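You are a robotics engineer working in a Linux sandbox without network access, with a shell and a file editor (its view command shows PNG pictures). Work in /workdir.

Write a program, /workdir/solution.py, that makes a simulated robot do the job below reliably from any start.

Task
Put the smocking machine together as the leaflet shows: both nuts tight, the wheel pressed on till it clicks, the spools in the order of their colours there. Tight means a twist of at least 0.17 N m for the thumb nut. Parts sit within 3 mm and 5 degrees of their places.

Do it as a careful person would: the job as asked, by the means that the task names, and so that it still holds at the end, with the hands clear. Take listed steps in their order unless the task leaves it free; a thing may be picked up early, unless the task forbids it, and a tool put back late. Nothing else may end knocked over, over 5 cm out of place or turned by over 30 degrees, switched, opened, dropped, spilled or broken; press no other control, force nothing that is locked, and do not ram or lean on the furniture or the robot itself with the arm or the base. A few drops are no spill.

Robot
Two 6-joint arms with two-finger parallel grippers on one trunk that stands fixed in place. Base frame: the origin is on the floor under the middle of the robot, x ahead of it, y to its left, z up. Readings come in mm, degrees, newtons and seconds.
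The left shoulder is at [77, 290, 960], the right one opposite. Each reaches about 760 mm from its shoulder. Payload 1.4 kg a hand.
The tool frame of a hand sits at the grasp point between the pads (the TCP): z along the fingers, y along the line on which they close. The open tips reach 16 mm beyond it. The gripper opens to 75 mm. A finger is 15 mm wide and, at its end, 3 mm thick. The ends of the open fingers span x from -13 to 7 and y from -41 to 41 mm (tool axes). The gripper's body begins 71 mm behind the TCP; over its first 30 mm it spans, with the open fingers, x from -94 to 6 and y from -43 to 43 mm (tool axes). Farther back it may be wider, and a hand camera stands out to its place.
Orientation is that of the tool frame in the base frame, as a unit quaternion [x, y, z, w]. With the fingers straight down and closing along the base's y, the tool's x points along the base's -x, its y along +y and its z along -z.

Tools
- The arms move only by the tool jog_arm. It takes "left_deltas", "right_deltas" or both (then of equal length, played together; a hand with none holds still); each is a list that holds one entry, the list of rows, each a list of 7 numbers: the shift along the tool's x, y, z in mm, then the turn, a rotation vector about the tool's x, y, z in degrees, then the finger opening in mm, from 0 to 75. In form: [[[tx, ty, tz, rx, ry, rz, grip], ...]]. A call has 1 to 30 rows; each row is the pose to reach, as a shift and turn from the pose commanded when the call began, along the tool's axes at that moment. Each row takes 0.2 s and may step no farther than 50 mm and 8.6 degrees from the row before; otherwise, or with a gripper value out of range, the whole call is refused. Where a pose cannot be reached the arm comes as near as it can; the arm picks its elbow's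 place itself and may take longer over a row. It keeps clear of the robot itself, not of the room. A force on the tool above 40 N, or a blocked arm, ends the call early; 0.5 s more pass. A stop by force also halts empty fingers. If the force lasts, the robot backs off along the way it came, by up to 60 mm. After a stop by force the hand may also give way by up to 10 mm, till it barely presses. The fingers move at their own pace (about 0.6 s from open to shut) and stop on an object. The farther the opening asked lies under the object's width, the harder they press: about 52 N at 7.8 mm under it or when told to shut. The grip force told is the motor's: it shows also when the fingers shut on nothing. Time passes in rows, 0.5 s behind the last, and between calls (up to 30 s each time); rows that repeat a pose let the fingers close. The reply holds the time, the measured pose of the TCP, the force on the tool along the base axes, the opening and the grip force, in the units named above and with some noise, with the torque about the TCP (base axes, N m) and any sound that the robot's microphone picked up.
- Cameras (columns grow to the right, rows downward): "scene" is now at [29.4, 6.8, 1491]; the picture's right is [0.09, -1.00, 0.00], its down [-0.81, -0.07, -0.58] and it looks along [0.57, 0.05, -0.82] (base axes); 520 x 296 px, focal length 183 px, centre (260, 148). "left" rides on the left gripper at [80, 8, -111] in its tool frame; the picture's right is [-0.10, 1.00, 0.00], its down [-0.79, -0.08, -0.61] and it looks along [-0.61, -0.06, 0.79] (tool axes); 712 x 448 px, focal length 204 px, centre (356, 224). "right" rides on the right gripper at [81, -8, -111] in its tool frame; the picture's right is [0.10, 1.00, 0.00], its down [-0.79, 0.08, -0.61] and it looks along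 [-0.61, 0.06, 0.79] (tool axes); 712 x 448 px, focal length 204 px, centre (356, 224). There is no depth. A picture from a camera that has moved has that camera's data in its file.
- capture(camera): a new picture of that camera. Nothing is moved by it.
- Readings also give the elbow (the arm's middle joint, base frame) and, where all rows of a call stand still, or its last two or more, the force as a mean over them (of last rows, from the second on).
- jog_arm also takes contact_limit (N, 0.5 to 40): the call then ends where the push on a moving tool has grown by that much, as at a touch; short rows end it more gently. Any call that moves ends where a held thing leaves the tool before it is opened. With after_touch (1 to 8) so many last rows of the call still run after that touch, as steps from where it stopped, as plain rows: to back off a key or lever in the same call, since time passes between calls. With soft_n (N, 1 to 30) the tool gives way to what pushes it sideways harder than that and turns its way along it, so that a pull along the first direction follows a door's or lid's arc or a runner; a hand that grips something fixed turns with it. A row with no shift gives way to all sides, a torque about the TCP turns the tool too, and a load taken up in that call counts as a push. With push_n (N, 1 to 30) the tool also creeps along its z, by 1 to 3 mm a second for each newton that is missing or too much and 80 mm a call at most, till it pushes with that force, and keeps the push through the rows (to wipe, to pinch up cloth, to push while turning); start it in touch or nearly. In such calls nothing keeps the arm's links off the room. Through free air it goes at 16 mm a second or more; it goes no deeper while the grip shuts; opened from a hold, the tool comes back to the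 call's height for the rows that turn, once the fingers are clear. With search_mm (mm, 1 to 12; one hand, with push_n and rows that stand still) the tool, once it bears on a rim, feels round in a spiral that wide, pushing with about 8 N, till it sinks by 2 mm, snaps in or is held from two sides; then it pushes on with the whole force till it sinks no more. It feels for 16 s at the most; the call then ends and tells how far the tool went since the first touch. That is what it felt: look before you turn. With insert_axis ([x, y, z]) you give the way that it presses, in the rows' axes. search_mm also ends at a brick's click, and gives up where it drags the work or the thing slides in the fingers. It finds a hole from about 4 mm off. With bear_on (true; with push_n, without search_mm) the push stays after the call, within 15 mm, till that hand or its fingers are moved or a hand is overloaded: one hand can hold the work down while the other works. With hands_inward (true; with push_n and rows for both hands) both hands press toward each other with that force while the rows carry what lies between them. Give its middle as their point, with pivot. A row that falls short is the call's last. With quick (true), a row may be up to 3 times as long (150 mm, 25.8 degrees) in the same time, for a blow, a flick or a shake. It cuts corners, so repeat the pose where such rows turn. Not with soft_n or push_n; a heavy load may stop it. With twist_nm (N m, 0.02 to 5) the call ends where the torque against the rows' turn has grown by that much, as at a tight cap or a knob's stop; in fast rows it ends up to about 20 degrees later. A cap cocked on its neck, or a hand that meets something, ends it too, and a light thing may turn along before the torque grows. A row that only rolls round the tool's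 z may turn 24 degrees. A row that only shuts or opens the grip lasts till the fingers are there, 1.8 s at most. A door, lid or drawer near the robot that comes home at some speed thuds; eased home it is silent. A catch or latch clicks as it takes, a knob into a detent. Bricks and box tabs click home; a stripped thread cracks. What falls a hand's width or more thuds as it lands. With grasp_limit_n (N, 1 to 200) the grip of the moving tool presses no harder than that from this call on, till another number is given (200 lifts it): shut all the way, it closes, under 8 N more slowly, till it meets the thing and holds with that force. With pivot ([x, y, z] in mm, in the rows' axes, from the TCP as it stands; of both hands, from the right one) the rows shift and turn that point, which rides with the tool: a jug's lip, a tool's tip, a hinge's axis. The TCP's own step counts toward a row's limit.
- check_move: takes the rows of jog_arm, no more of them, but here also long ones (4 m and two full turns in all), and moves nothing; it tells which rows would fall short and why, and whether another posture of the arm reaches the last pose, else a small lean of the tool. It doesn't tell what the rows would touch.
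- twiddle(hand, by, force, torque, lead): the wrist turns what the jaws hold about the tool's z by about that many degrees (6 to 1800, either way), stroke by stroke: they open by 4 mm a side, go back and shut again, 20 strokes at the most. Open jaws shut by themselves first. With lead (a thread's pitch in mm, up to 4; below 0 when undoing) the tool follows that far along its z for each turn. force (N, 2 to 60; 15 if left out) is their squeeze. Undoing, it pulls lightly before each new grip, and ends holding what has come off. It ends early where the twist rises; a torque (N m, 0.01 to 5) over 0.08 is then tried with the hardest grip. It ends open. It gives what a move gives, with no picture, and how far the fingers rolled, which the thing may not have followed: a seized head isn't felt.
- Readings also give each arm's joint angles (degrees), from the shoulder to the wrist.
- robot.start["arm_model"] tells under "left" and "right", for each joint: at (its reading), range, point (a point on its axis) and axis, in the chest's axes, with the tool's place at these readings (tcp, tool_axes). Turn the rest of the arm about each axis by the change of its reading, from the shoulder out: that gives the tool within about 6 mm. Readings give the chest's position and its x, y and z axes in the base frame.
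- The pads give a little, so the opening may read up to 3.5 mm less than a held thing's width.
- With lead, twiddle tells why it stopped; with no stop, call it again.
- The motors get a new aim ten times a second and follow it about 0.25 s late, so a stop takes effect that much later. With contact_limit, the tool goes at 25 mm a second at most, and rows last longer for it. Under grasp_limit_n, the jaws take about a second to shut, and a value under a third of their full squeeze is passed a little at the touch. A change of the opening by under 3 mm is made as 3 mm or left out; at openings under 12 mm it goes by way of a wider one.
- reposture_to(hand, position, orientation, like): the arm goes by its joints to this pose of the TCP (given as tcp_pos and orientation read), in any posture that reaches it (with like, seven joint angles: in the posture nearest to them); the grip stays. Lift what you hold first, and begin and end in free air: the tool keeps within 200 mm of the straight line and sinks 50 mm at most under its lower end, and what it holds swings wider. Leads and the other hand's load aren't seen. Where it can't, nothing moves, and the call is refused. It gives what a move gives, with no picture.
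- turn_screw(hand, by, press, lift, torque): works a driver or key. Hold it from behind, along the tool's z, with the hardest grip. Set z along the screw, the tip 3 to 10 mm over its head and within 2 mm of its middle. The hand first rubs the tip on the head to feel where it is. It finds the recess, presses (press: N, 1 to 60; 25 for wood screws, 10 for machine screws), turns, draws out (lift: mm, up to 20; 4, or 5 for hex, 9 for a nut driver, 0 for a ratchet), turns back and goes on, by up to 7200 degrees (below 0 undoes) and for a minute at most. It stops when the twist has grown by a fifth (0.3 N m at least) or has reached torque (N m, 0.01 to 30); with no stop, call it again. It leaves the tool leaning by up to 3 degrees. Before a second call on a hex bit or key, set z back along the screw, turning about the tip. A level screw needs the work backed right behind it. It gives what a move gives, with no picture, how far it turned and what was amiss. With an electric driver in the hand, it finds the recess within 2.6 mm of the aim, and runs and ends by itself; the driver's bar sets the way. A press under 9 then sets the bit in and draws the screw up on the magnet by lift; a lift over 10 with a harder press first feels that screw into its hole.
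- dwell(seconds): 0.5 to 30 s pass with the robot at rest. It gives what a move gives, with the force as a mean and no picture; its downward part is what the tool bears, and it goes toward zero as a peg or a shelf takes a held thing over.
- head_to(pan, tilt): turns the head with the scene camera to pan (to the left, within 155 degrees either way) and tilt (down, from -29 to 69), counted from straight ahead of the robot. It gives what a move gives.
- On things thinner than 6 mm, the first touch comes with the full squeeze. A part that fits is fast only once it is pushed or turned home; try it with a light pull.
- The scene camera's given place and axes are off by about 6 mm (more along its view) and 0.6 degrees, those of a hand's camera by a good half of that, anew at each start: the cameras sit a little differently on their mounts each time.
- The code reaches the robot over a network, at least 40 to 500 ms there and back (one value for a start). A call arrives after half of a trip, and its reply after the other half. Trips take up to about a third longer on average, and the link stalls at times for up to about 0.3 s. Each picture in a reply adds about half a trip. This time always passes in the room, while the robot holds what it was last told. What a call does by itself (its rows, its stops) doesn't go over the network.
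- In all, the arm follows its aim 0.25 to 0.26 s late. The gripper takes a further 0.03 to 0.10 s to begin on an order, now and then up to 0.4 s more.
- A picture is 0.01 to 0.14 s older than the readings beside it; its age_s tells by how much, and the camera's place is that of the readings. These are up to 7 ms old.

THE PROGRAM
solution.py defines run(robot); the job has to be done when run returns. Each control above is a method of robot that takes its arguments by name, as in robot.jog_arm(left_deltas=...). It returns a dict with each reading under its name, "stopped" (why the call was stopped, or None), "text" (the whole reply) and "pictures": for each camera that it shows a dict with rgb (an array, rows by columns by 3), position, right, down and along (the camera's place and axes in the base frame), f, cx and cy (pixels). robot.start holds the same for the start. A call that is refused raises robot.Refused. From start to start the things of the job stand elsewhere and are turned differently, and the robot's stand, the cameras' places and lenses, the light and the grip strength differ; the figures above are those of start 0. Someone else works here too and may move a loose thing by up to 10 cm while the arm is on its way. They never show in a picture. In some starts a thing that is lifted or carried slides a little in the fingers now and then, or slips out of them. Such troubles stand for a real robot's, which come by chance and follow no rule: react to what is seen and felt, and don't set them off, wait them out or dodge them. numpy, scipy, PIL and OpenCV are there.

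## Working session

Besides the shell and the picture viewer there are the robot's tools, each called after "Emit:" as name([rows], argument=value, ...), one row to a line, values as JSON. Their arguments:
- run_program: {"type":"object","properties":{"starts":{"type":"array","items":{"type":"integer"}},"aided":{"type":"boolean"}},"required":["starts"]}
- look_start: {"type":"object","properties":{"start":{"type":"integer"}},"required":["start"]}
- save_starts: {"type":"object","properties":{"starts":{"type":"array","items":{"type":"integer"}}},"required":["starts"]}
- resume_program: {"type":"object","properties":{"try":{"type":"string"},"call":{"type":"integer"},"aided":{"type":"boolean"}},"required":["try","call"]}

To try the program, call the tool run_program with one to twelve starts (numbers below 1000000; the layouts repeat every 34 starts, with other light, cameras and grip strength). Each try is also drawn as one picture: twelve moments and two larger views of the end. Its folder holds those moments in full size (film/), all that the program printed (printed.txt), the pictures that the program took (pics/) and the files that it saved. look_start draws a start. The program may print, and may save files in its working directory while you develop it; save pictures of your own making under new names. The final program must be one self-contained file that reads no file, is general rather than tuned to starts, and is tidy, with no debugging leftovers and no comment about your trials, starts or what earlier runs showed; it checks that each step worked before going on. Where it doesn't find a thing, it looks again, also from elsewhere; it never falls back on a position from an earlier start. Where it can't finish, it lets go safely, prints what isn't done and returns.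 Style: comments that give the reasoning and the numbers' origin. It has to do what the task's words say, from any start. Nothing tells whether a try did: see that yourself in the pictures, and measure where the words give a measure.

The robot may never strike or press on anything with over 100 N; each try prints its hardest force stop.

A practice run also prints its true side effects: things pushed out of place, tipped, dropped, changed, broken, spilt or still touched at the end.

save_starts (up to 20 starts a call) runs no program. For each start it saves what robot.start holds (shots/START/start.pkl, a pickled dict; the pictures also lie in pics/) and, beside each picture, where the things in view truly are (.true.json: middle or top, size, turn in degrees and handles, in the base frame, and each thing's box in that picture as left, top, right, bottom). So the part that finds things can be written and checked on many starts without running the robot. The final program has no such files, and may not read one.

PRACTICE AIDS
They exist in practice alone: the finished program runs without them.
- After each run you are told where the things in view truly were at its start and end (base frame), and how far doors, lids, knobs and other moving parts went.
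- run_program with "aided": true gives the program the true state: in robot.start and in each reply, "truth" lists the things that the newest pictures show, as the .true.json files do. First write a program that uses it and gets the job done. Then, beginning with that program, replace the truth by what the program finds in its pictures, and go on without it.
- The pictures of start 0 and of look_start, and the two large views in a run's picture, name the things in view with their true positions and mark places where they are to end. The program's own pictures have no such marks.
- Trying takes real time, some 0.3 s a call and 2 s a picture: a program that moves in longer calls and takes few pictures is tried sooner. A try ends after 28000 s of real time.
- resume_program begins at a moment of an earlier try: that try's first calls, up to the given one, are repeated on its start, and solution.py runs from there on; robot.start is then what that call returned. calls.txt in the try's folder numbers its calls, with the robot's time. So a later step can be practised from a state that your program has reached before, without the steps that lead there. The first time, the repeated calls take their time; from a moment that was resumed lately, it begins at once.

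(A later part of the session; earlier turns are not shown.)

```bash
cd /workdir; wc -l src/*.py; ls runs | tail -15; cat build.py
```

```text
    92 src/a_geom.py
    66 src/b_joints.py
   128 src/c_shape.py
   277 src/d_parts.py
   264 src/e_find.py
   217 src/e_view.py
    52 src/f_board.py
    67 src/f_hand.py
   309 src/g_arm.py
    46 src/h_leaflet.py
   154 src/i_plan.py
   143 src/j_carry.py
   141 src/k_seat.py
   118 src/l_nut.py
    61 src/m_wheel.py
   112 src/n_search.py
   266 src/o_job.py
  2513 total
030_start103
030_start109
030_start123
031_start136
031_start138
031_start139
031_start141
031_start144
031_start149
031_start151
031_start155
031_start157
031_start161
031_start162
031_start166
import sys,re,glob
dev='dev' in sys.argv[1:]
parts=[]
for f in sorted(glob.glob('/workdir/src/[a-z]_*.py'),key=lambda f:f.replace('e_view','e_a')):
    lines=[l for l in open(f).read().split('\n') if not re.match(r'from [a-z]_\w+ import \*',l) and (dev or not l.endswith('# DEV'))]
    parts.append('\n'.join(lines).strip('\n'))
s=re.sub(r'\n{4,}','\n\n\n','\n\n\n'.join(parts))+'\n'
if dev: s=s.replace("""print("fitted:", troubled.name)""","pass")
if dev: s+='\n\n'+open('/workdir/dev/harness.py').read()+''.join('\n'+open(a).read() for a in sys.argv[2:])
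open('/workdir/solution.py','w').write(s); compile(s,'s','exec'); print(len(s.split('\n')),'lines')
```

```bash
cd /workdir; cat src/g_arm.py src/j_carry.py
```

```text
from f_hand import *
# ----------------------------------------------------------------------------
# An arm that learns its own errors from its camera and allows for its joints' softness and friction
# ----------------------------------------------------------------------------

# Measured on the arm, joint by joint. A link trails its motor's reading by the backlash (degrees, with a scatter) and by
# a share FLEX of the motor's own lag. In all, friction holds it some degrees behind its command, and a load bends it
# away at so many N m for each degree.
BACKLASH = np.array([0.07, 0.0, 0.0, 0.02, 0.07, 0.04])
BACKLASH_SCATTER = np.array([0.07, 0.04, 0.05, 0.1, 0.1, 0.1])
FLEX = np.array([0.28, 0.28, 0.2, 0.04, 0.04, 0.04])
FRICTION = np.array([0.08, 0.28, 0.13, 0.5, 0.45, 0.48])
STIFFNESS = np.array([5.0, 5.0, 5.4, 0.68, 0.18, 0.175])
# How far off the readings may be before any picture: the joints' zeros (degrees), the shoulder's place against the
# board and the fingers' against the wrist (mm and degrees each). They cover the "some millimetres and 2 to 6 degrees"
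# of the robot's description and the error of the scene camera that finds the board.
DOUBT = np.r_[0.5, 1.2, 0.8, 3.5, 1.5, 3.5, 18, 14, 7, 0.5, 1.2, 1.0, 1, 1, 1.5, 0.3, 0.3, 0.3, BACKLASH_SCATTER]
# What is allowed for when a picture does not fit: the board may have been pushed, or the posture is a new one.
JOLT = np.r_[np.full(6, 0.4), 5, 5, 2, 0, 0, 0.5, np.zeros(12)]
VIEW_HEIGHT = 872.0  # with the TCP at this height the fingertips pass 20 mm over the tallest part, found or not
ZEROS, STAND, FINGERS, SLACK = (slice(k, k + 6) for k in range(0, 24, 6))


class Trouble(Exception):
    """A step did not go as it should; the caller looks again and tries anew."""


def jog(aims, **options):
    """One call that commands joint angles row by row, given for one arm or both. Falling short is Trouble."""
    robot = next(iter(aims)).robot
    try:
        reply = robot.jog_arm(**{arm.name + "_deltas": arm.rows(rows) for arm, rows in aims.items()}, **options)
    except robot.Refused as refusal:
        raise Trouble("a move was refused: %s" % refusal) from None
    for why in [arm.moved(reply, rows[-1]) for arm, rows in aims.items()]:
        if why:
            raise Trouble(why)


class Arm:
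    def __init__(self, robot, name):
        self.robot, self.name, self.side = robot, name, 1 if name == "left" else -1
        self.site, self.world = np.eye(4), None
        self.error, self.covariance = np.zeros(24), np.diag(DOUBT ** 2)
        self.read(robot.start)
        self.q, self.play = self.motors.copy(), np.zeros(6)  # the links' angles, and the backlash that is taken up
        self.aim, self.opening = self.q.copy(), FULL_OPENING  # what is commanded
        self.mount = inv(forward(self.side, self.q)) @ View(robot.start["pictures"][name]).told
        self.thing = self.gripped = self.grasp = None  # what is held; its pose in the tool frame, as gripped and as seen last
        self.hold, self.held_width = None, 0.0  # the number of that grasp, and the opening that it gave
        self.load = 0.0  # N of its weight that the arm bears
        self.heard = ""  # the sounds during its calls
        self.free_moves = 0

    def read(self, reply):
        """Joint readings come in tenths of a degree, which is 0.8 mm at the tool; the tool's reading sharpens them."""
        q = np.delete(np.array(reply[self.name + "_joint angles"], float), 2)
        told = pose(reply[self.name + "_tcp_pos"], Rotation.from_quat(reply[self.name + "_orientation"]).as_matrix())
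        J, W = jacobian(self.side, q), belief(0.1, 0.07)
        self.motors = q + np.linalg.solve(J.T @ W @ J + np.eye(6) / 0.04 ** 2, J.T @ W @ gap(told, forward(self.side, q)))
        self.width = reply[self.name + "_gripper_width"]
        self.force = np.array(reply.get(self.name + "_mean force", reply[self.name + "_force"]), float)
        self.moment = np.array(reply[self.name + "_moment"], float)

    # Where the hand truly is

    def frames(self, error):
        at = pose(shoulder(self.side))
        return nudge(self.site @ at, error[STAND]) @ inv(at), nudge(np.eye(4), error[FINGERS])

    def tool(self, q=None, error=None):
        """The tool's true pose in the board's frame at the joint angles q."""
        q, error = self.q if q is None else q, self.error if error is None else error
        stand, fingers = self.frames(error)
        return stand @ forward(self.side, q + error[ZEROS] + error[SLACK]) @ fingers

    def joints(self, T):
        """The joint angles at which the tool truly is at T (one pose or many)."""
        stand, fingers = self.frames(self.error)
        q = backward(self.side, inv(stand) @ T @ inv(fingers))
        return q - self.error[ZEROS] - self.error[SLACK]

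    def camera_slopes(self, error):
        camera = self.tool(error=error) @ self.mount
        return camera, np.array([gap(self.tool(error=error + 0.01 * e) @ self.mount, camera) / 0.01 for e in np.eye(24)]).T

    def picture(self):
        view = View(self.robot.capture(camera=self.name)["pictures"][self.name])
        view.riders = [(hand_screen(self.width), inv(self.mount))]
        return view

    def look(self):
        """Takes a picture, locates its camera by the board, then the machine's base, which lies loose, and then the
        camera again by both. From that it learns its errors (an iterated Kalman filter)."""
        view, world = self.picture(), self.world
        prior, J = self.camera_slopes(self.error)
        unmodelled, others = belief(0.15, 0.04), [t.body for t in world.loose()]
        if self.thing:
            others.append((self.thing.kind.shape, self.tool() @ self.grasp))
        tries = []
        for covariance in (self.covariance, self.covariance + np.diag(JOLT ** 2)):
            information = np.linalg.inv(J @ covariance @ J.T + np.linalg.inv(unmodelled))
            tries.append((locate_camera(view, [world.board], prior, information, others + world.machine()), information, covariance))
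            if tries[0][0].share > 0.72:
                break
        fit, information, covariance = tries[-1] if tries[-1][0].share > 1.1 * tries[0][0].share else tries[0]
        view.T, view.located = fit.T, fit.share > 0.5 and fit.found > 150
        note = "%.2f %d" % (fit.share, fit.found)  # DEV
        view.base_seen = view.located and follow_base(view, world, others)
        if view.base_seen:
            fit = fit_camera([(view, [world.board] + world.machine())], fit.T, prior, information, others, (1.5, 1, 0.8))
        if view.located:
            H = fit.information - information
            H -= H @ np.linalg.solve(H + unmodelled, H)
            error, known = self.error, np.linalg.inv(covariance)
            for _ in range(2):
                camera, J = self.camera_slopes(error)
                error = error + np.linalg.solve(known + J.T @ H @ J, J.T @ H @ gap(fit.T, camera) + known @ (self.error - error))
            self.error, self.covariance = error, np.linalg.inv(known + J.T @ H @ J)
        view.T = fit.T if view.located else prior
        trace("look", self.name, note, "%.2f %d" % (fit.share, fit.found), gap(fit.T, prior))  # DEV
        return view

    def find_mount(self):
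        """The camera may sit several millimetres off its given place, most along its view. The fingers' outlines at
        three openings tell where it is. False if they are not clear."""
        sights = []
        for opening in (FULL_OPENING, 50.0, 25.0):
            self.set_fingers(opening)
            view = self.picture()
            view.riders = []
            sights.append((view, [(finger_outlines(self.width), np.eye(4))]))
        information = belief((2.5, 2.5, 6), 0.35, self.mount)
        starts = [self.mount @ pose(shift) for shift in itertools.product((-3, 3), (0,), (-9, 0, 9))]
        fit = max((fit_camera(sights, T, self.mount, information, spreads=(6, 4, 2.5, 1.5, 1, 0.8)) for T in starts), key=lambda f: f.found)
        trace("mount", self.name, "%.2f" % fit.share, gap(fit.T, self.mount))  # DEV
        self.set_fingers(FULL_OPENING)
        if fit.share > 0.6:
            self.mount = fit.T
        return fit.share > 0.6

    # Moving

    def slopes(self, q, at=0 * Z):
        """The Jacobian in the board's axes for the point `at` of the tool frame."""
        return np.kron(np.eye(2), self.site[:3, :3]) @ jacobian(self.side, q, forward(self.side, q)[:3, :3] @ at)

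    def give(self, q, force, torque=0 * Z, at=0 * Z):
        """How far the command must lie beyond the joints q for the tool to exert this force (N) and torque (N m)."""
        return self.slopes(q, at).T @ np.r_[np.degrees(force) / 1000, torque] / STIFFNESS

    def neutral(self, q):
        """The command under which the joints would rest at q if they had no friction."""
        return q + self.give(q, Z * self.load)

    def rows(self, aims):
        back = inv(forward(self.side, self.aim))
        steps = [back @ forward(self.side, aim) for aim in aims]
        return [[np.r_[T[:3, 3], rotvec(T), self.opening].tolist() for T in steps]]

    def moved(self, reply, aim):
        """Takes note of a call that commanded `aim` last. Returns why it fell short, if it did."""
        before = self.motors
        self.read(reply)
        self.heard += " " + str(reply.get("heard") or "")
        why = reply["stopped"] or next((str(v) for k, v in reply.items() if k.startswith(self.name + " hand out of reach")), None)
        self.aim = np.array(self.motors if why else aim)  # after a stop the robot commands the pose that it has got to
        self.free_moves *= not why
        self.play = np.clip(self.play + self.motors - before, -BACKLASH, BACKLASH)
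        self.q = self.motors - self.play - FLEX * (self.aim - self.motors)
        # What the pictures told of the backlash's scatter fades as the joints move.
        kept = np.r_[np.ones(18), 0.9 * np.exp(-np.abs(self.motors - before) / 0.5)]
        self.error = self.error * kept
        self.covariance = self.covariance * np.outer(kept, kept) + np.diag((1 - kept ** 2) * DOUBT ** 2)
        return why

    def send(self, aims, opening=None, **options):
        self.opening = self.opening if opening is None else float(opening)
        jog({self: aims}, **options)

    def commands(self, path):
        """Commands that make the joints follow the path: each leads its joint by its friction. Also returns how
        far each joint goes on its last way."""
        held, aims, run = self.q.copy(), [], np.zeros(6)
        for q in path:
            moving = (np.abs(q - held) > 0.15 * FRICTION) | ((q - held) * run > 0)
            step = np.where(moving, q - held, 0)
            run = np.where(step * run < 0, step, run + step)
            held = held + step
            aims.append(self.neutral(held) + FRICTION * np.sign(run))
        return aims, run

    def follow(self, path, pace=40.0, opening=None):
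        """Goes along a path of joint angles, easing in and out, at `pace` mm a row at most. Returns how far each
        joint went on its last way."""
        path = np.vstack([self.q, path])
        poses = [forward(self.side, q) for q in path]
        steps = np.array([gap(b, a) for a, b in zip(poses, poses[1:])])
        length = np.maximum(np.linalg.norm(steps[:, :3], axis=1), np.linalg.norm(steps[:, 3:], axis=1) * 40 / 6) / pace
        length = np.r_[0, np.cumsum(length + 1e-6)]
        ends = np.linspace(0, length[-1], int(length[-1] / 17) + 2)
        for start, end in zip(ends, ends[1:]):
            count = int(1.5 * (end - start)) + 3
            t = np.arange(1, count + 1) / count
            along = start + (end - start) * t * t * (3 - 2 * t)
            aims, run = self.commands(np.array([np.interp(along, length, joint) for joint in path.T]).T)
            self.send(aims + aims[-1:], opening)
        return run

    def line(self, T):
        """Joint angles along the straight way from here to the pose T."""
        start = self.tool()
        step = gap(T, start)
        count = int(max(norm(step[:3]) / 4, norm(step[3:]) / 2)) + 1
        path = self.joints(np.array([nudge(start, step * k / count) for k in range(1, count + 1)]))
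        if spare(path).min() < min(0, spare(self.q)) - 3:
            raise Trouble("the %s arm does not reach there" % self.name)
        return path

    def slide(self, T, pace=8.0, opening=None):
        self.follow(self.line(T), pace, opening)

    def nearly(self, T, at, slack=0.4):
        """Joint angles that bring the tool's point `at` exactly where the pose T has it. The wrist's joints stick
        and then jump by some 0.4 degrees, so they stay as they are if they are that near; the others make up for it."""
        q = self.joints(T)
        q[3:] = np.where(np.abs(q - self.q) < slack, self.q, q)[3:]
        for _ in range(2):
            q[:3] += np.linalg.solve(self.slopes(q, at)[:3, :3], apply(T, at) - apply(self.tool(q), at))
        return q

    def steer(self, T, at=TIP_MIDDLE):
        self.follow([self.nearly(T, at)], 4.0)

    def settle(self, T, tolerance, at=TIP_MIDDLE):
        """Each move scatters anew by a millimetre or two, so this steers until the point `at` is near enough to its
        place in the pose T, getting less strict as it goes on. What two misses have in common is no scatter: either
        the command is not what it is thought to be, or the hand meets something."""
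        before, allowed = 0 * Z, 0 * Z
        for tries in range(9):
            miss = apply(self.tool(), at) - apply(T, at)
            trace("  miss", miss)  # DEV
            if norm(miss) < tolerance * (1 + tries / 6):
                return
            if miss @ before > 5 and norm(allowed) < 10:
                allowed = allowed + (miss + before) / 3
                self.aim[:3] += np.linalg.solve(self.slopes(self.q, at)[:3, :3], (miss + before) / 3)
            before = miss
            self.steer(T, at)
        if norm(apply(self.tool(), at) - apply(T, at)) > tolerance + 3:
            self.free_moves = 0
            raise Trouble("the %s hand does not get to its place" % self.name)

    def set_fingers(self, opening, **options):
        self.send([self.aim] * 3, opening, **options)

    def ease(self):
        """Rows that take the command back to where the joints are, so that the tool presses on nothing."""
        aim = self.neutral(self.q)
        return list(np.linspace(self.aim, aim, 2 + int(np.abs(aim - self.aim).max() / 3))[1:]) + [aim]

    # Travelling

    def raised(self, q, height):
        """Joint angles on the way straight up from q, as far as the joints allow."""
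        poses = np.array([shifted(self.tool(q), Z * h) for h in np.linspace(0, height, int(height / 8) + 2)])
        path = self.joints(poses)
        path[:, 1] -= 0.5 * np.maximum(JOINT_RANGE[2, 0] - path[:, 2], 0)  # a bent elbow lowers the hand
        path = path.clip(*JOINT_RANGE.T)
        path[0] = q
        return path

    def room(self, relief, path, opening, wider):
        """The least spare height of the hand, and of what it holds, along a path."""
        poses = np.array([self.tool(q) for q in path])
        room = HAND_CLOUD.clearance(relief, poses, opening, wider=wider).min()
        if self.thing:
            room = min(room, relief.clearance(apply(poses @ self.grasp, self.thing.kind.cloud), wider).min())
        return room

    def travel(self, goal, opening=None):
        """Goes up, across and down to the joint angles `goal`, no higher than it takes to pass well over all
        things: a part that slips out then does not fall far."""
        relief, widest = self.world.relief(), max(self.opening, opening or 0) if not self.thing else self.width
        low, high = (self.tool(q)[2, 3] for q in (self.q, goal))
        for level in max(min(low, high), VIEW_HEIGHT if self.world.lost() else 0) + np.arange(0, 300, 12):
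            up, down = self.raised(self.q, max(level - low, 0)), self.raised(goal, max(level - high, 0))[::-1]
            across = np.linspace(up[-1], down[0], int(np.abs(down[0] - up[-1]).max() / 1.2) + 2)
            if self.room(relief, across, widest, 12) > 10:
                break
        else:
            raise Trouble("the %s arm finds no free way" % self.name)
        run = self.follow(np.vstack([up, across, down]), 24.0 if self.thing else 40.0, opening)
        self.learn_command(run)

    def learn_command(self, run):
        """Rows count from the commanded pose, which no reading tells. But a joint that has run on in free air trails
        its command by just its friction, so the mean of what is left over is the error of self.aim."""
        more = self.aim - self.neutral(self.q) - FRICTION * np.sign(run)
        self.free_moves += 1
        self.aim = self.aim - np.where(np.abs(run) > 2 * FRICTION + 0.5, more.clip(-2, 2), 0) / min(self.free_moves + 0.5, 16)

    def park(self):
        """Goes high up in front of its own shoulder, out of the other arm's way and of the scene camera's view."""
        goal = backward(self.side, pointing((330, 400 * self.side, 950), 0, 0))
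        if not self.world:
            self.learn_command(self.follow(np.linspace(self.q, goal, 10)))
        elif np.abs(self.q - goal).max() > 8:
            self.travel(goal)
from i_plan import *
# ----------------------------------------------------------------------------
# Taking, holding and leaving a part
# ----------------------------------------------------------------------------


def sight(arm, thing, doubt=3.0):
    """Looks at a part that lies still, and corrects its place. Returns the view."""
    view, others = arm.look(), arm.world.bodies(but=thing)
    spreads = (5, 3.5, 2.5, 1.5, 1, 0.8) if doubt > 1.5 else (2, 1.4, 1, 0.8)
    fit = fit_thing([view], thing.kind.shape, thing.T, thing.T, resting_belief(thing.leaning or thing.fitted, doubt), others, spreads)
    trace("sight", thing.kind.name, "%.2f %d" % (fit.share, fit.found), gap(fit.T, thing.T), arm.robot.true(thing.kind, fit.T))  # DEV
    arm.robot.show(view, [(thing.kind.shape, fit.T)], others)  # DEV
    if not view.located or fit.share < 0.45:
        thing.lost = not thing.fitted
        raise Trouble("the %s is not where it was" % thing.kind.name)
    thing.T = fit.T
    return view


def between_pads(grasp, planned):
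    """The pose in the tool frame that shut pads give to a part at `grasp`: they centre it and turn it flat to
    them. `planned` is the tool's pose in the part's frame, which tells the faces that they meet."""
    middle = apply(grasp @ planned, TIP_MIDDLE)
    grasp = turned(grasp, middle, swing(grasp[:3, :3] @ planned[:3, 1], Y))
    return shifted(grasp, -Y * middle[1])


def slack(tool, T, level, upright, turn):
    """The information matrix of the pose T of a part between the pads: at the fingertips it may have shifted by
    `level` and `upright` mm and turned by `turn` degrees, but only in the pads' plane."""
    lever = np.eye(6)
    lever[:3, 3:] = np.radians(np.cross(apply(tool, TIP_MIDDLE - 3 * Z) - T[:3, 3], np.eye(3)))
    return lever.T @ (belief((level, level, upright), turn) + belief((1e3, 0.15, 1e3), (0.2, 1e3, 0.2), tool)) @ lever


def past(tool, thing, more):
    """The tool drawn up, square to the line on which the fingers close, until their tips are `more` over the part."""
    above = apply(thing.T, thing.kind.corners)[:, 2].max() - apply(tool, TIP_MIDDLE)[2]
    return shifted(tool, unit(Z - tool[:3, 1] * tool[2, 1]) * (above + more))


def take(arm, thing, move):
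    """Goes to the part, looks at it from just above, grips it, and notes how it lies in the hand."""
    kind, world, relief = thing.kind, arm.world, arm.world.relief(but=thing)
    planned, width = move.approach, kind.widths[move.grasp]
    thing.T = move.taken
    opening = next((width + room for room in (20, 16, 12) if move.room < room <= FULL_OPENING - width
                    and HAND_CLOUD.clearance(relief, thing.T @ planned, width + room + 3) >= 0), width + move.room)
    arm.travel(arm.joints(past(thing.T @ planned, thing, HOVER)).clip(*JOINT_RANGE.T), opening)
    view = sight(arm, thing)
    if norm(thing.T[:3, 3] - move.taken[:3, 3]) > 5 or check_loose([view], world):
        raise Trouble("things have moved about the %s" % kind.name)
    arm.slide(past(thing.T @ planned, thing, 4))
    arm.settle(past(thing.T @ planned, thing, 4), 2.8)
    sight(arm, thing, 1.0)
    arm.slide(thing.T @ planned, 5.0)
    arm.settle(thing.T @ planned, 1.0)
    # While the part stands on its support, that fixes its distance from the camera better than its size does.
    tool = sight(arm, thing, 1.0).T @ inv(arm.mount)
    arm.set_fingers(0.0, grasp_limit_n=200)
    trace("  width", arm.width, width, arm.force)  # DEV
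    if not -4.5 < arm.width - width < 1.5:  # the pads give by up to 3.5 mm
        arm.set_fingers(opening)
        thing.lost = not thing.fitted
        raise Trouble("the fingers did not get hold of the %s" % kind.name)
    arm.thing, arm.hold, arm.held_width, arm.load, thing.held = thing, move.grasp, arm.width, kind.weight, True
    arm.gripped = arm.grasp = between_pads(inv(tool) @ thing.T, kind.grasps[move.grasp])


def lift(arm):
    """Draws the held part straight up until it is clear of what it stood in."""
    cloud = apply(arm.tool() @ arm.grasp, arm.thing.kind.cloud)
    arm.slide(shifted(arm.tool(), Z * (6 - min(arm.world.relief().clearance(cloud, 3), 0))), 4.0)


def check_hold(arm, free=True):
    """Looks at the held part, and returns its pose as seen and the view. In free air it may have slid down or turned
    between the pads. One view tells little of distance, so that is believed only if it fits clearly better."""
    kind, view = arm.thing.kind, arm.look()
    tool, others = view.T @ inv(arm.mount), arm.world.bodies()
    prior = tool @ arm.gripped
    fit = fit_thing([view], kind.shape, prior, prior, slack(tool, prior, 0.3, 0.4, 0.4), others, (1.5, 1, 0.8))
    note = "%.2f %d" % (fit.share, fit.found); arm.robot.held(arm, view, free)  # DEV
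    if free and fit.share < 0.75:
        starts = [shifted(turned(prior, apply(tool, TIP_MIDDLE), rot(tool[:3, 1], turn)), Z * rise)
                  for rise, turn in itertools.product((0, -3.5, -7), (0, -10, 10))]
        fits = [fit_thing([view], kind.shape, T, prior, slack(tool, prior, 0.8, 4, 8), others) for T in starts]
        slid = max(fits, key=lambda f: f.share)
        note += " alt %.2f %d %s" % (slid.share, slid.found, gap(slid.T, prior).round(1))  # DEV
        if slid.share > max(fit.share + 0.12, 0.55) and slid.found > fit.found + 15:
            fit, arm.gripped = slid, inv(tool) @ slid.T
            note += " SLID"  # DEV
    trace("  hold", note, gap(fit.T, prior).round(1), arm.width, arm.force, arm.robot.true(kind, fit.T))  # DEV
    arm.robot.show(view, [(kind.shape, fit.T)] + arm.world.machine(), [], fit.T)  # DEV
    if free and fit.share < 0.25 or abs(arm.width - arm.held_width) > 3:
        raise Trouble("the %s does not sit in the fingers as it should" % kind.name)
    arm.grasp = inv(tool) @ fit.T
    return fit.T, view


def push(arm, T, foot, force, radius=0.0, way=-Z):
    """Brings the held part to the pose T and bears on along `way` with `force`. Meanwhile the hand circles by `radius`
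    and turns a little to and fro, so that the part's point `foot` finds its way."""
    tool = T @ inv(arm.grasp)
    at = apply(arm.grasp, foot)
    goal = arm.nearly(tool, at)
    count = 2 + int(norm(gap(tool, arm.tool())[:3]) / 4)
    aims = arm.commands(np.linspace(arm.q, goal, count + 1)[1:])[0]
    press = arm.give(goal, way * force, at=at)
    aims.append(aims[-1] + press / 2)
    slopes, centre = arm.slopes(goal, at), arm.neutral(goal) + press
    for k in range(1, 14) if radius else []:
        step = radius * np.r_[rot(way, 60 * k) @ np.roll(way, 1), way * np.sin(k * np.pi / 2) / 4]
        aims.append(centre + np.linalg.solve(slopes, step * min(k / 4, 1, (14 - k) / 4)))
    arm.send(aims + [centre] * 2)


def release(arm):
    """Lets go of the held part while still bearing on it, and draws the fingers up past it."""
    thing, tool, relief = arm.thing, arm.tool(), arm.world.relief()
    opening = next((arm.width + room for room in (16, 12, 9) if arm.width + room <= FULL_OPENING
                    and HAND_CLOUD.clearance(relief, tool, arm.width + room + 2) >= 0), arm.width + RELEASE_ROOM + 1)
    if not thing.fitted:
        thing.T = tool @ arm.grasp
    thing.held, thing.leaning, arm.thing, arm.load = False, False, None, 0.0
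    arm.set_fingers(min(opening, FULL_OPENING))
    arm.slide(past(tool, thing, 10), 5.0)


def put_down(arm, T):
    """Sets the held part on the mat at the pose T, and sees where it has come to rest."""
    thing = arm.thing
    arm.travel(arm.joints(shifted(T, Z * 10) @ inv(arm.grasp)).clip(*JOINT_RANGE.T))
    try:
        check_hold(arm)
    except Trouble:
        if arm.width < 3:  # if it is only held askew, it has to be put down all the more
            raise
    push(arm, T, 0 * Z, 2.0)
    release(arm)
    thing.T = thing.kind.resting(T[:3, :3], *thing.T[:2, 3], MAT)
    sight(arm, thing)
```

```bash
cd /workdir; cat src/i_plan.py src/k_seat.py src/m_wheel.py
```

```text
from h_leaflet import *
# ----------------------------------------------------------------------------
# Choosing the arm and the grasp, and the stops on the way where one grasp does not serve both ends
# ----------------------------------------------------------------------------

# From the wrist's pitch joint to the fingertips. A push along this line does not bend the soft wrist.
STIFF_LINE = unit([44, 0, 256])
HOVER = 12.0  # mm over a part from which it is looked at
LEEWAY = 1.5  # mm of the hand's margins that are given up as a last resort
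PICK_ROOM, RELEASE_ROOM = 8.0, 5.0  # mm by which the fingers open past a part's width, at the least


class Station:
    """A pose in which a part is taken or left, and what each way of holding it there costs (inf: can't be done).
    way: the line along which it comes and goes; care: how much a stiff push along that line matters;
    askew: degrees by which the fingers turn the part round the upright as they shut."""

    def __init__(self, kind, T, way=Z * 30, room=PICK_ROOM, care=1.0, leeway=LEEWAY, askew=0):
        self.kind, self.T, self.way, self.room, self.care, self.leeway = kind, T, way, room, care, leeway
        self.tools = (T @ kind.alike)[:, None] @ kind.grasps  # by likeness of the part and by grasp
        if askew:
            tips = apply(self.tools, [TIP_MIDDLE])[..., 0, :]
            self.tools = pose(R=rot(Z, askew)) @ self.tools
            self.tools[..., :3, 3] += tips - apply(self.tools, [TIP_MIDDLE])[..., 0, :]
        self.costs, self.checked = None, False

    def rate(self, arms, relief):
        self.costs = np.full((len(arms), *self.tools.shape[:2]), np.inf)
        like, grasp = np.nonzero((self.tools[..., 2, 2] < -0.35) & (np.abs(self.tools[..., 2, 1]) < 0.55))
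        tools = self.tools[like, grasp]
        clear = self.clearance(relief, tools, grasp, rough=True) >= -self.leeway
        like, grasp, tools = like[clear], grasp[clear], tools[clear]
        off_line = np.degrees(np.arccos(np.clip(-(tools[:, :3, :3] @ STIFF_LINE) @ unit(self.way), -1, 1)))
        cost = self.kind.costs[grasp] / 2 + self.care * (off_line / 40) ** 2 + 12 * tools[:, 2, 1] ** 2
        over = tools.copy()
        over[:, 2, 3] += self.rise(tools) + HOVER
        for costs, arm in zip(self.costs, arms):
            q = arm.joints(np.array([tools, shifted(tools, self.way), over]))
            left = spare(q).min(0)
            # The straighter the elbow, the more the hand scatters toward and away from the shoulder.
            strain = (np.maximum(22 - left, 0) / 12) ** 2 + self.care * (np.maximum(70 - q[0, :, 2], 0) / 40) ** 2
            costs[like, grasp] = np.where(left > 2, cost + strain, np.inf)
        return self

    def rise(self, tools):
        """How far the fingertips have to rise to be level with the part's top."""
        return apply(self.T, self.kind.corners)[:, 2].max() - apply(tools, [TIP_MIDDLE])[..., 0, 2]

    def clearance(self, relief, tools, grasp, **options):
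        """The fingers sweep from the part's width out to the opening that lets it in."""
        clearance = np.zeros(len(tools))
        for width in np.unique(self.kind.widths[grasp]):
            for some in np.array_split(np.flatnonzero(self.kind.widths[grasp] == width), len(tools) // 200 + 1):
                clearance[some] = np.min([HAND_CLOUD.clearance(relief, tools[some], width + more, **options)
                                          for more in (0, self.room)], axis=0)
        return clearance

    def check(self, relief):
        """Strikes out what the rough check let through, and marks down what passes narrowly."""
        like, grasp = np.nonzero(np.isfinite(self.costs).any(0))
        tools = self.tools[like, grasp]
        roomy = self.clearance(relief, tools, grasp, wider=3) >= 0
        like, grasp, tools = like[~roomy], grasp[~roomy], tools[~roomy]
        clearance = self.clearance(relief, tools, grasp)
        self.costs[:, like, grasp] += np.select([clearance >= 0, clearance >= -self.leeway], [0.7, 14 - 4 * clearance], np.inf)
        self.checked = True
        return self


class Move:
    """One carry: the arm, the grasp's number, the part's pose (of its likenesses) at both ends, and the tool's pose
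    in the part's frame and the fingers' least room before they shut."""

    def __init__(self, arms, start, end):
        total = start.costs.min(1) + end.costs.min(1)
        k, self.grasp = np.unravel_index(total.argmin(), total.shape)
        self.arm, self.cost, self.end = arms[k], total.min(), end
        first, last = (s.costs[k, :, self.grasp].argmin() for s in (start, end))
        self.taken, self.left = start.T @ start.kind.alike[first], end.T @ end.kind.alike[last]
        self.approach, self.room = inv(self.taken) @ start.tools[first, self.grasp], start.room


def pick_station(thing, arms, relief):
    """The station at which a loose part is taken. Where no hand can come square to it, one may come askew and wider
    open; a light part follows the shutting fingers."""
    station = Station(thing.kind, thing.T).rate(arms, relief).check(relief)
    if station.costs.min() < 14 or thing.kind.weight > 0.5:
        return station
    others = [Station(thing.kind, thing.T, room=2 * PICK_ROOM, askew=angle).rate(arms, relief).check(relief) for angle in (-28, 28)]
    return min([station] + others, key=lambda s: s.costs.min() + 10 * (s is not station))


def free_spots(radius, relief, arms, count):
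    """Places on the mat with room all round a part of that radius: the best few for each arm, and for both."""
    x, y = np.meshgrid(np.arange(-170, 110, 10.0), np.arange(-380, 381, 10.0))
    spots = np.c_[x.ravel(), y.ravel(), np.full(x.size, MAT)]
    inside = ((spots[:, :2] > BOARD[0] + radius + 12) & (spots[:, :2] < BOARD[1] - radius - 12)).all(1)
    crowding = sum(relief.height(spots, radius + room) > MAT + 1 for room in (8, 16, 25, 40, 60))
    spots, crowding = spots[inside & (crowding < 5)], crowding[inside & (crowding < 5)]
    # An arm has the widest choice of postures some 380 mm from its shoulder.
    reach = [np.abs(np.linalg.norm((spots - apply(arm.site, shoulder(arm.side)))[:, :2], axis=1) - 380) for arm in arms]
    return spots[sorted({k for r in reach + [np.max(reach, axis=0)] if len(r) for k in distinct(-r - 30 * crowding, spots, 60, count)})]


def stops(kind, relief, arms, count):
    """Stations at which a part may be put down on the way. It may be let go leaning a little, and drops flat."""
    for rest in kind.rests:
        footprint = (kind.corners @ rest.T)[:, :2]
        middle = (footprint.min(0) + footprint.max(0)) / 2
        turns = 1 if kind.round and abs(rest[2, 2]) > 0.9 else 12 if len(kind.flips) > 1 else 24
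        for spot, k in itertools.product(free_spots(int(np.linalg.norm(footprint - middle, axis=1).max()), relief, arms, count), range(turns)):
            R = rot(Z, 15 * k)
            yield Station(kind, kind.resting(R @ rest, *spot - R @ np.r_[middle, 0]), care=1.5, leeway=0).rate(arms, relief)


def next_move(thing, goal, arms, relief):
    """The first carry of the cheapest series, of three at most, that brings the part to the goal station."""
    start = pick_station(thing, arms, relief)
    goal.rate(arms, relief).check(relief)
    direct, extra = Move(arms, start, goal), 9.0  # what one more carry costs
    if direct.cost < extra + 3:
        return direct
    between = list(stops(thing.kind, relief, arms, 1))
    while between:
        first, last = (s.costs.min(1).ravel() for s in (start, goal))
        costs = np.array([s.costs.min(1).ravel() for s in between])
        to, onward = (costs + first).min(1) + extra, (costs + last).min(1)
        second = (costs + onward[:, None]).min(0) + extra
        totals = np.array([to + onward, to + (costs + second).min(1)])
        hops, k = np.unravel_index(totals.argmin(), totals.shape)
        if totals.min() >= direct.cost:
            break
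        series = [k, (costs + costs[k] + onward[:, None]).min(1).argmin()][:hops + 1]
        if all(between[n].checked for n in series):
            move = Move(arms, start, between[k])
            move.cost = totals.min()
            return move
        for n in series:
            if not between[n].checked:
                between[n].check(relief)
    if not np.isfinite(direct.cost):
        raise Trouble("no grasp brings the %s to its place" % thing.kind.name)
    return direct


def move_aside(start, arms, relief):
    """The cheapest carry from the start station to any free spot, if it can be the usual way up."""
    for count in (1, 5):
        moves = [Move(arms, start, stop) for stop in stops(start.kind, relief, arms, count)]
        for move in sorted(moves, key=lambda m: m.cost - 4 * start.kind.upright(m.end.T))[:20]:
            move = Move(arms, start, move.end.check(relief))
            if np.isfinite(move.cost):
                return move
    raise Trouble("there is no way to put the %s aside" % start.kind.name)
from j_carry import *
# ----------------------------------------------------------------------------
# Fitting a part into its place
# ----------------------------------------------------------------------------


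class Place:
    """Where a part belongs, in the frame of the machine's base.
    way: the direction in which it goes in; rims: how far short of its pose it has to find its way into or onto something;
    depth: how far past a rim it is pushed to see whether it has; foot: the point of it that does so first, from the pose's origin;
    stir: the radius in which it feels for the way; short: how far short it stops until it is screwed or pressed home;
    force: the last push in N, each of which stands for about a millimetre of the arm's give."""

    def __init__(self, name, kind, T, rims, foot, stir, way=-Z, depth=4.0, short=0.0, force=3.0):
        self.name, self.kind, self.T, self.rims, self.foot, self.stir = name, kind, T, rims, T[:3, 3] + foot, stir
        self.way, self.depth, self.short, self.force = way, depth, short, force
        self.thing, self.done, self.failures = None, False, 0

    def pose(self, world):
        """The part's pose once it is seated."""
        return shifted(world.base[1] @ self.T, -self.way * self.short)

    def station(self, world):
        # The wheel goes on sideways, where no hand has a stiff line; it is pushed by allowing for the wrist's give.
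        care = 1.0 if self.kind is WHEEL else 4.0
        return Station(self.kind, world.base[1] @ self.T, -self.way * (self.rims[0] + 12), RELEASE_ROOM, care)


def places():
    """The leaflet's steps in their order. The heights follow from the parts' sizes: the drive roller lies on the
    bottom of the cheeks' slots, the blocks on its journals, the top roller on them, the straps on the cheeks."""
    axle, top = CHEEK_FOOT + CHEEK_SLOT + JOURNAL, CHEEK_FOOT + CHEEK_HEIGHT

    def pair(kind, x, z, *rest, **more):
        return [Place("%s %s" % (name, kind.name), kind, pose((x, side * SLOT_Y, z)), *rest, **more)
                for name, side in (("right", -1), ("left", 1))]

    return [*pair(CHEEK, SLOT_X, CHEEK_FOOT, (12,), 0 * Z, 3),
            Place(DRIVE_ROLLER.name, DRIVE_ROLLER, pose((SLOT_X, 0, axle), LYING), (35,), 0 * Z, 0),
            *pair(BLOCK, SLOT_X, axle + 13, (27,), -7 * Z, 3),
            Place(TOP_ROLLER.name, TOP_ROLLER, pose((SLOT_X, 0, axle + 26), LYING), (9,), 0 * Z, 0),
            *pair(STRAP, SLOT_X, top + 4.3, (17.5, 7.7), (STUD_X, 0, -4.3), 3, depth=3.0),
            *pair(NUT, SLOT_X + STUD_X, top + 15.5, (8.7,), -6.7 * Z, 2.5, depth=2.0, short=6.6, force=6.0),
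            Place(WHEEL.name, WHEEL, pose((SLOT_X, -110.2, axle), LYING), (10,), 7 * Y, 2.5, way=Y, depth=4.5, short=2.0),
            *[Place("spool %d from the left" % (k + 1), SPOOL, pose((PIN_X, y, BASE + 15)), (PIN_TOP - BASE,), -15 * Z, 2.5)
              for k, y in enumerate(PIN_Y)]]


def seat(arm, place, T):
    """Brings the held part into its place. T is that likeness of the place's pose which suits the grasp."""
    way, foot = place.way, apply(inv(T), place.foot)

    def target(short, offset=0 * Z):
        return shifted(arm.world.base[1] @ T, offset - way * short)

    def over(short, offset=0 * Z):
        return target(short, offset) @ inv(arm.grasp)

    def shortfall(free=False):
        seen, view = check_hold(arm, free)
        if not view.base_seen:
            raise Trouble("the machine's base is not to be seen")
        return (apply(target(0), foot) - apply(seen, foot)) @ way

    def pass_rim(rim):
        for offset in [0 * Z, 0 * Z] + [1.2 * rot(way, angle) @ np.roll(way, 1) for angle in (0, 180, 90, 270)]:
            arm.slide(over(rim + 3.5, offset), 4.0)
            if rim == place.rims[0]:
                arm.settle(over(rim + 3.5, offset), 2.8, apply(arm.grasp, foot))
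            shortfall(free=rim == place.rims[0])
            push(arm, target(rim - place.depth, offset), foot, 3.0, place.stir, way)
            left = shortfall()
            trace("  rim", rim, offset, "%.1f" % left, arm.force, apply(arm.tool() @ arm.grasp, foot) - apply(target(left), foot))  # DEV
            if left < rim - 0.6 * place.depth:
                return left
        raise Trouble("the %s does not go in" % place.kind.name)

    def go_home(left):
        stalls = 0
        while stalls < 3:  # 12 mm at a time, so that a jam meets no more than some 25 N
            push(arm, target(max(left - 12, place.short)), foot, place.force, max(place.stir, 1.5) if stalls else 0, way)
            before, left = left, shortfall()
            trace("  seat", "%.1f" % left, arm.force)  # DEV
            if left < place.short + 1.5:
                return
            stalls += left > before - 3
        raise Trouble("the %s jams" % place.kind.name)

    arm.travel(arm.joints(over(place.rims[0] + 12)).clip(*JOINT_RANGE.T))
    shortfall(free=True)
    if spare(arm.joints(over(0))) < -1 or HAND_CLOUD.clearance(arm.world.relief(), over(place.short), arm.width) < -2.5:
        raise Trouble("the %s has slid too far in the fingers" % place.kind.name)
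    try:
        go_home([pass_rim(rim) for rim in place.rims][-1])
    except Trouble:
        if arm.width > 3:
            arm.slide(over(place.rims[0] + 8), 4.0)
        raise
    if place.kind in (DRIVE_ROLLER, TOP_ROLLER):
        centre_roller(arm, place)


def centre_roller(arm, place):
    """A roller has some millimetres of play along its axis. Slides it to the middle, by itself or by its wheel."""
    for _ in range(4):
        T = check_hold(arm, free=False)[0]
        miss = apply(inv(arm.world.base[1]), T[:3, 3])[1] - place.T[1, 3]
        trace("  roller off", miss)  # DEV
        if abs(miss) < 1.0:
            break
        way = -arm.world.base[1][:3, 1] * np.sign(miss)
        push(arm, shifted(T, way * abs(miss)), 0 * Z, 0.7, way=way)


def near_enough(T, home):
    """The task's 3 mm and 5 degrees, less a little for the error of seeing."""
    miss = gap(T, home)
    return norm(miss[:3]) < 2.8 and norm(miss[3:]) < 4.5


def sits(views, world, thing, covered=False):
    """Whether the views show a fitted part in its place; None if they show too little of it. A light part may hang
    higher than it should, unless later parts cover it."""
    others = world.bodies(but=thing)
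    views = best_views(views, apply(thing.T, thing.kind.corners.mean(0)), [], 3)
    starts = [shifted(thing.T, Z * height) for height in ((0,) if covered or thing.kind.weight > 0.5 else (0, 4, 8))]
    fits = [fit_thing(views, thing.kind.shape, T, T, belief((1.5, 1.5, 1), 2), others) for T in starts]
    fit = fits[0] if fits[0].share > max(f.share for f in fits) - 0.08 else best_fit(fits)
    trace("sits", thing.kind.name, "%.2f %d" % (fit.share, fit.visible), gap(fit.T, thing.T), np.array([f.share for f in fits]), thing.T[:3, 3])  # DEV
    return bool(fit.share > 0.45 and near_enough(fit.T, thing.T)) if fit.visible > 50 else None


def find_hanging(views, world, place, thing):
    """Looks for a part in its place, or hanging askew over it; if it is not there, it is lost."""
    others, home = world.bodies(but=thing), place.pose(world)
    tilts = np.array([0 * X, X, -X, Y, -Y]) * 12
    starts = [nudge(home, np.r_[-place.way * short, tilt]) for short in (0, 5, 10, 16, 23) for tilt in tilts]
    fit = best_fit([fit_thing(views, thing.kind.shape, T, T, belief(3, 8), others, (4, 2.5, 1.5, 1, 0.8)) for T in starts])
    trace("hanging", thing.kind.name, "%.2f %d" % (fit.share, fit.visible), gap(fit.T, home))  # DEV
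    place.thing, place.done = None, False
    thing.T, thing.fitted, thing.leaning, thing.lost = fit.T, False, True, fit.share < 0.58 or fit.found < 80
from l_nut import *
# ----------------------------------------------------------------------------
# Pressing the wheel home. That takes up to 25 N, which would shove the machine across the mat, so the other hand
# bears against the far bearing block, in line with the push
# ----------------------------------------------------------------------------

TIP_CORNERS = box_corners((TIP_REAR, -2.5, TIP), (TIP_FRONT, 2.5, TIP))  # of the shut fingers
BLOCK_FACE = np.array([SLOT_X, SLOT_Y + 9.9, CHEEK_FOOT + 47])


def backing_pose(arm):
    """The tool's pose with a corner of its shut fingers on the left block's outer face, and that corner. The rest of
    the hand leans well away from the cheek, the wrist gives little, and the camera is high enough to see the board."""
    face, relief, options = apply(arm.world.base[1], BLOCK_FACE), arm.world.relief(), []
    for azimuth, tilt, roll in itertools.product(range(-110, -39, 10), range(35, 71, 5), range(0, 360, 20)):
        R = pointing(0 * Z, azimuth, tilt)[:3, :3] @ rot(Z, roll)
        corner = TIP_CORNERS[(TIP_CORNERS @ R[1]).argmin()]
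        tool = pose(face - R @ corner, R)
        q = arm.joints(np.array([tool, shifted(tool, 20 * Y), shifted(tool, 20 * Y + 30 * Z)]))
        hand = apply(tool, np.vstack(HAND_CLOUD.points(0, rough=True))) - face
        left, low = spare(q).min(), max(900 - (tool @ arm.mount)[2, 3], 0)
        if left > 8 and (hand[:, 1] > 0.3 * np.minimum(hand[:, 2], 50) - 4)[hand[:, 2] < 70].all():
            cost = (norm(arm.give(q[0], -20 * Y, at=corner)) / 10) ** 2 + (max(25 - left, 0) / 12) ** 2 + (low / 60) ** 2
            options.append((cost, tool, corner))
            options[-1] += ((azimuth, tilt, roll, left, low, cost),)  # DEV
    for _, tool, corner, *note in sorted(options, key=lambda option: option[0]):
        if HAND_CLOUD.clearance(relief, shifted(tool, 7 * Y), 0) >= 0:
            trace("backing", note); backing_pose.note = note[0]  # DEV
            return tool, corner
    raise Trouble("the %s hand has no room behind the machine's left cheek" % arm.name)


def clicked(*arms):
    return any(sound in arm.heard for arm in arms for sound in ("snap", "click"))


def press_wheel(arm, other):
    """Both hands push toward each other, 4 N harder each time, until the wheel is heard to click."""
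    backing, corner = backing_pose(other)
    other.travel(other.joints(shifted(backing, 20 * Y)), 0.0)
    other.look()
    other.slide(shifted(backing, 9 * Y))
    other.look()
    other.steer(shifted(backing, 6 * Y), corner)
    hub, held = arm.grasp[:3, 3], arm.q.copy()
    try:
        for force in range(3, 44, 4):
            drift = (apply(other.tool(), corner) - apply(backing, corner)) * [1, 0, 1]
            behind = other.nearly(shifted(backing, -0.7 * drift), corner)
            aims = {arm: arm.neutral(held) + arm.give(held, Y * force, at=hub),
                    other: other.neutral(behind) + other.give(behind, -Y * force, at=corner)}
            jog({a: list(np.linspace(a.aim, aim, 6)[1:]) + [aim] * 2 for a, aim in aims.items()})
            trace("  press", force, arm.force, other.force, gap(other.tool(), backing), gap(arm.tool(), arm.tool(held)), arm.heard.strip())  # DEV
            if clicked(arm, other) or norm(arm.force) > 34:  # the robot stops at 40 N
                break
    finally:
        rest = {a: a.neutral(a.q) for a in (arm, other)}
        jog({a: list(np.linspace(a.aim, aim, 8)[1:]) + [aim] for a, aim in rest.items()})
        other.slide(shifted(other.tool(), 20 * Y))
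    if not clicked(arm, other):
        raise Trouble("the wheel has not clicked")
```

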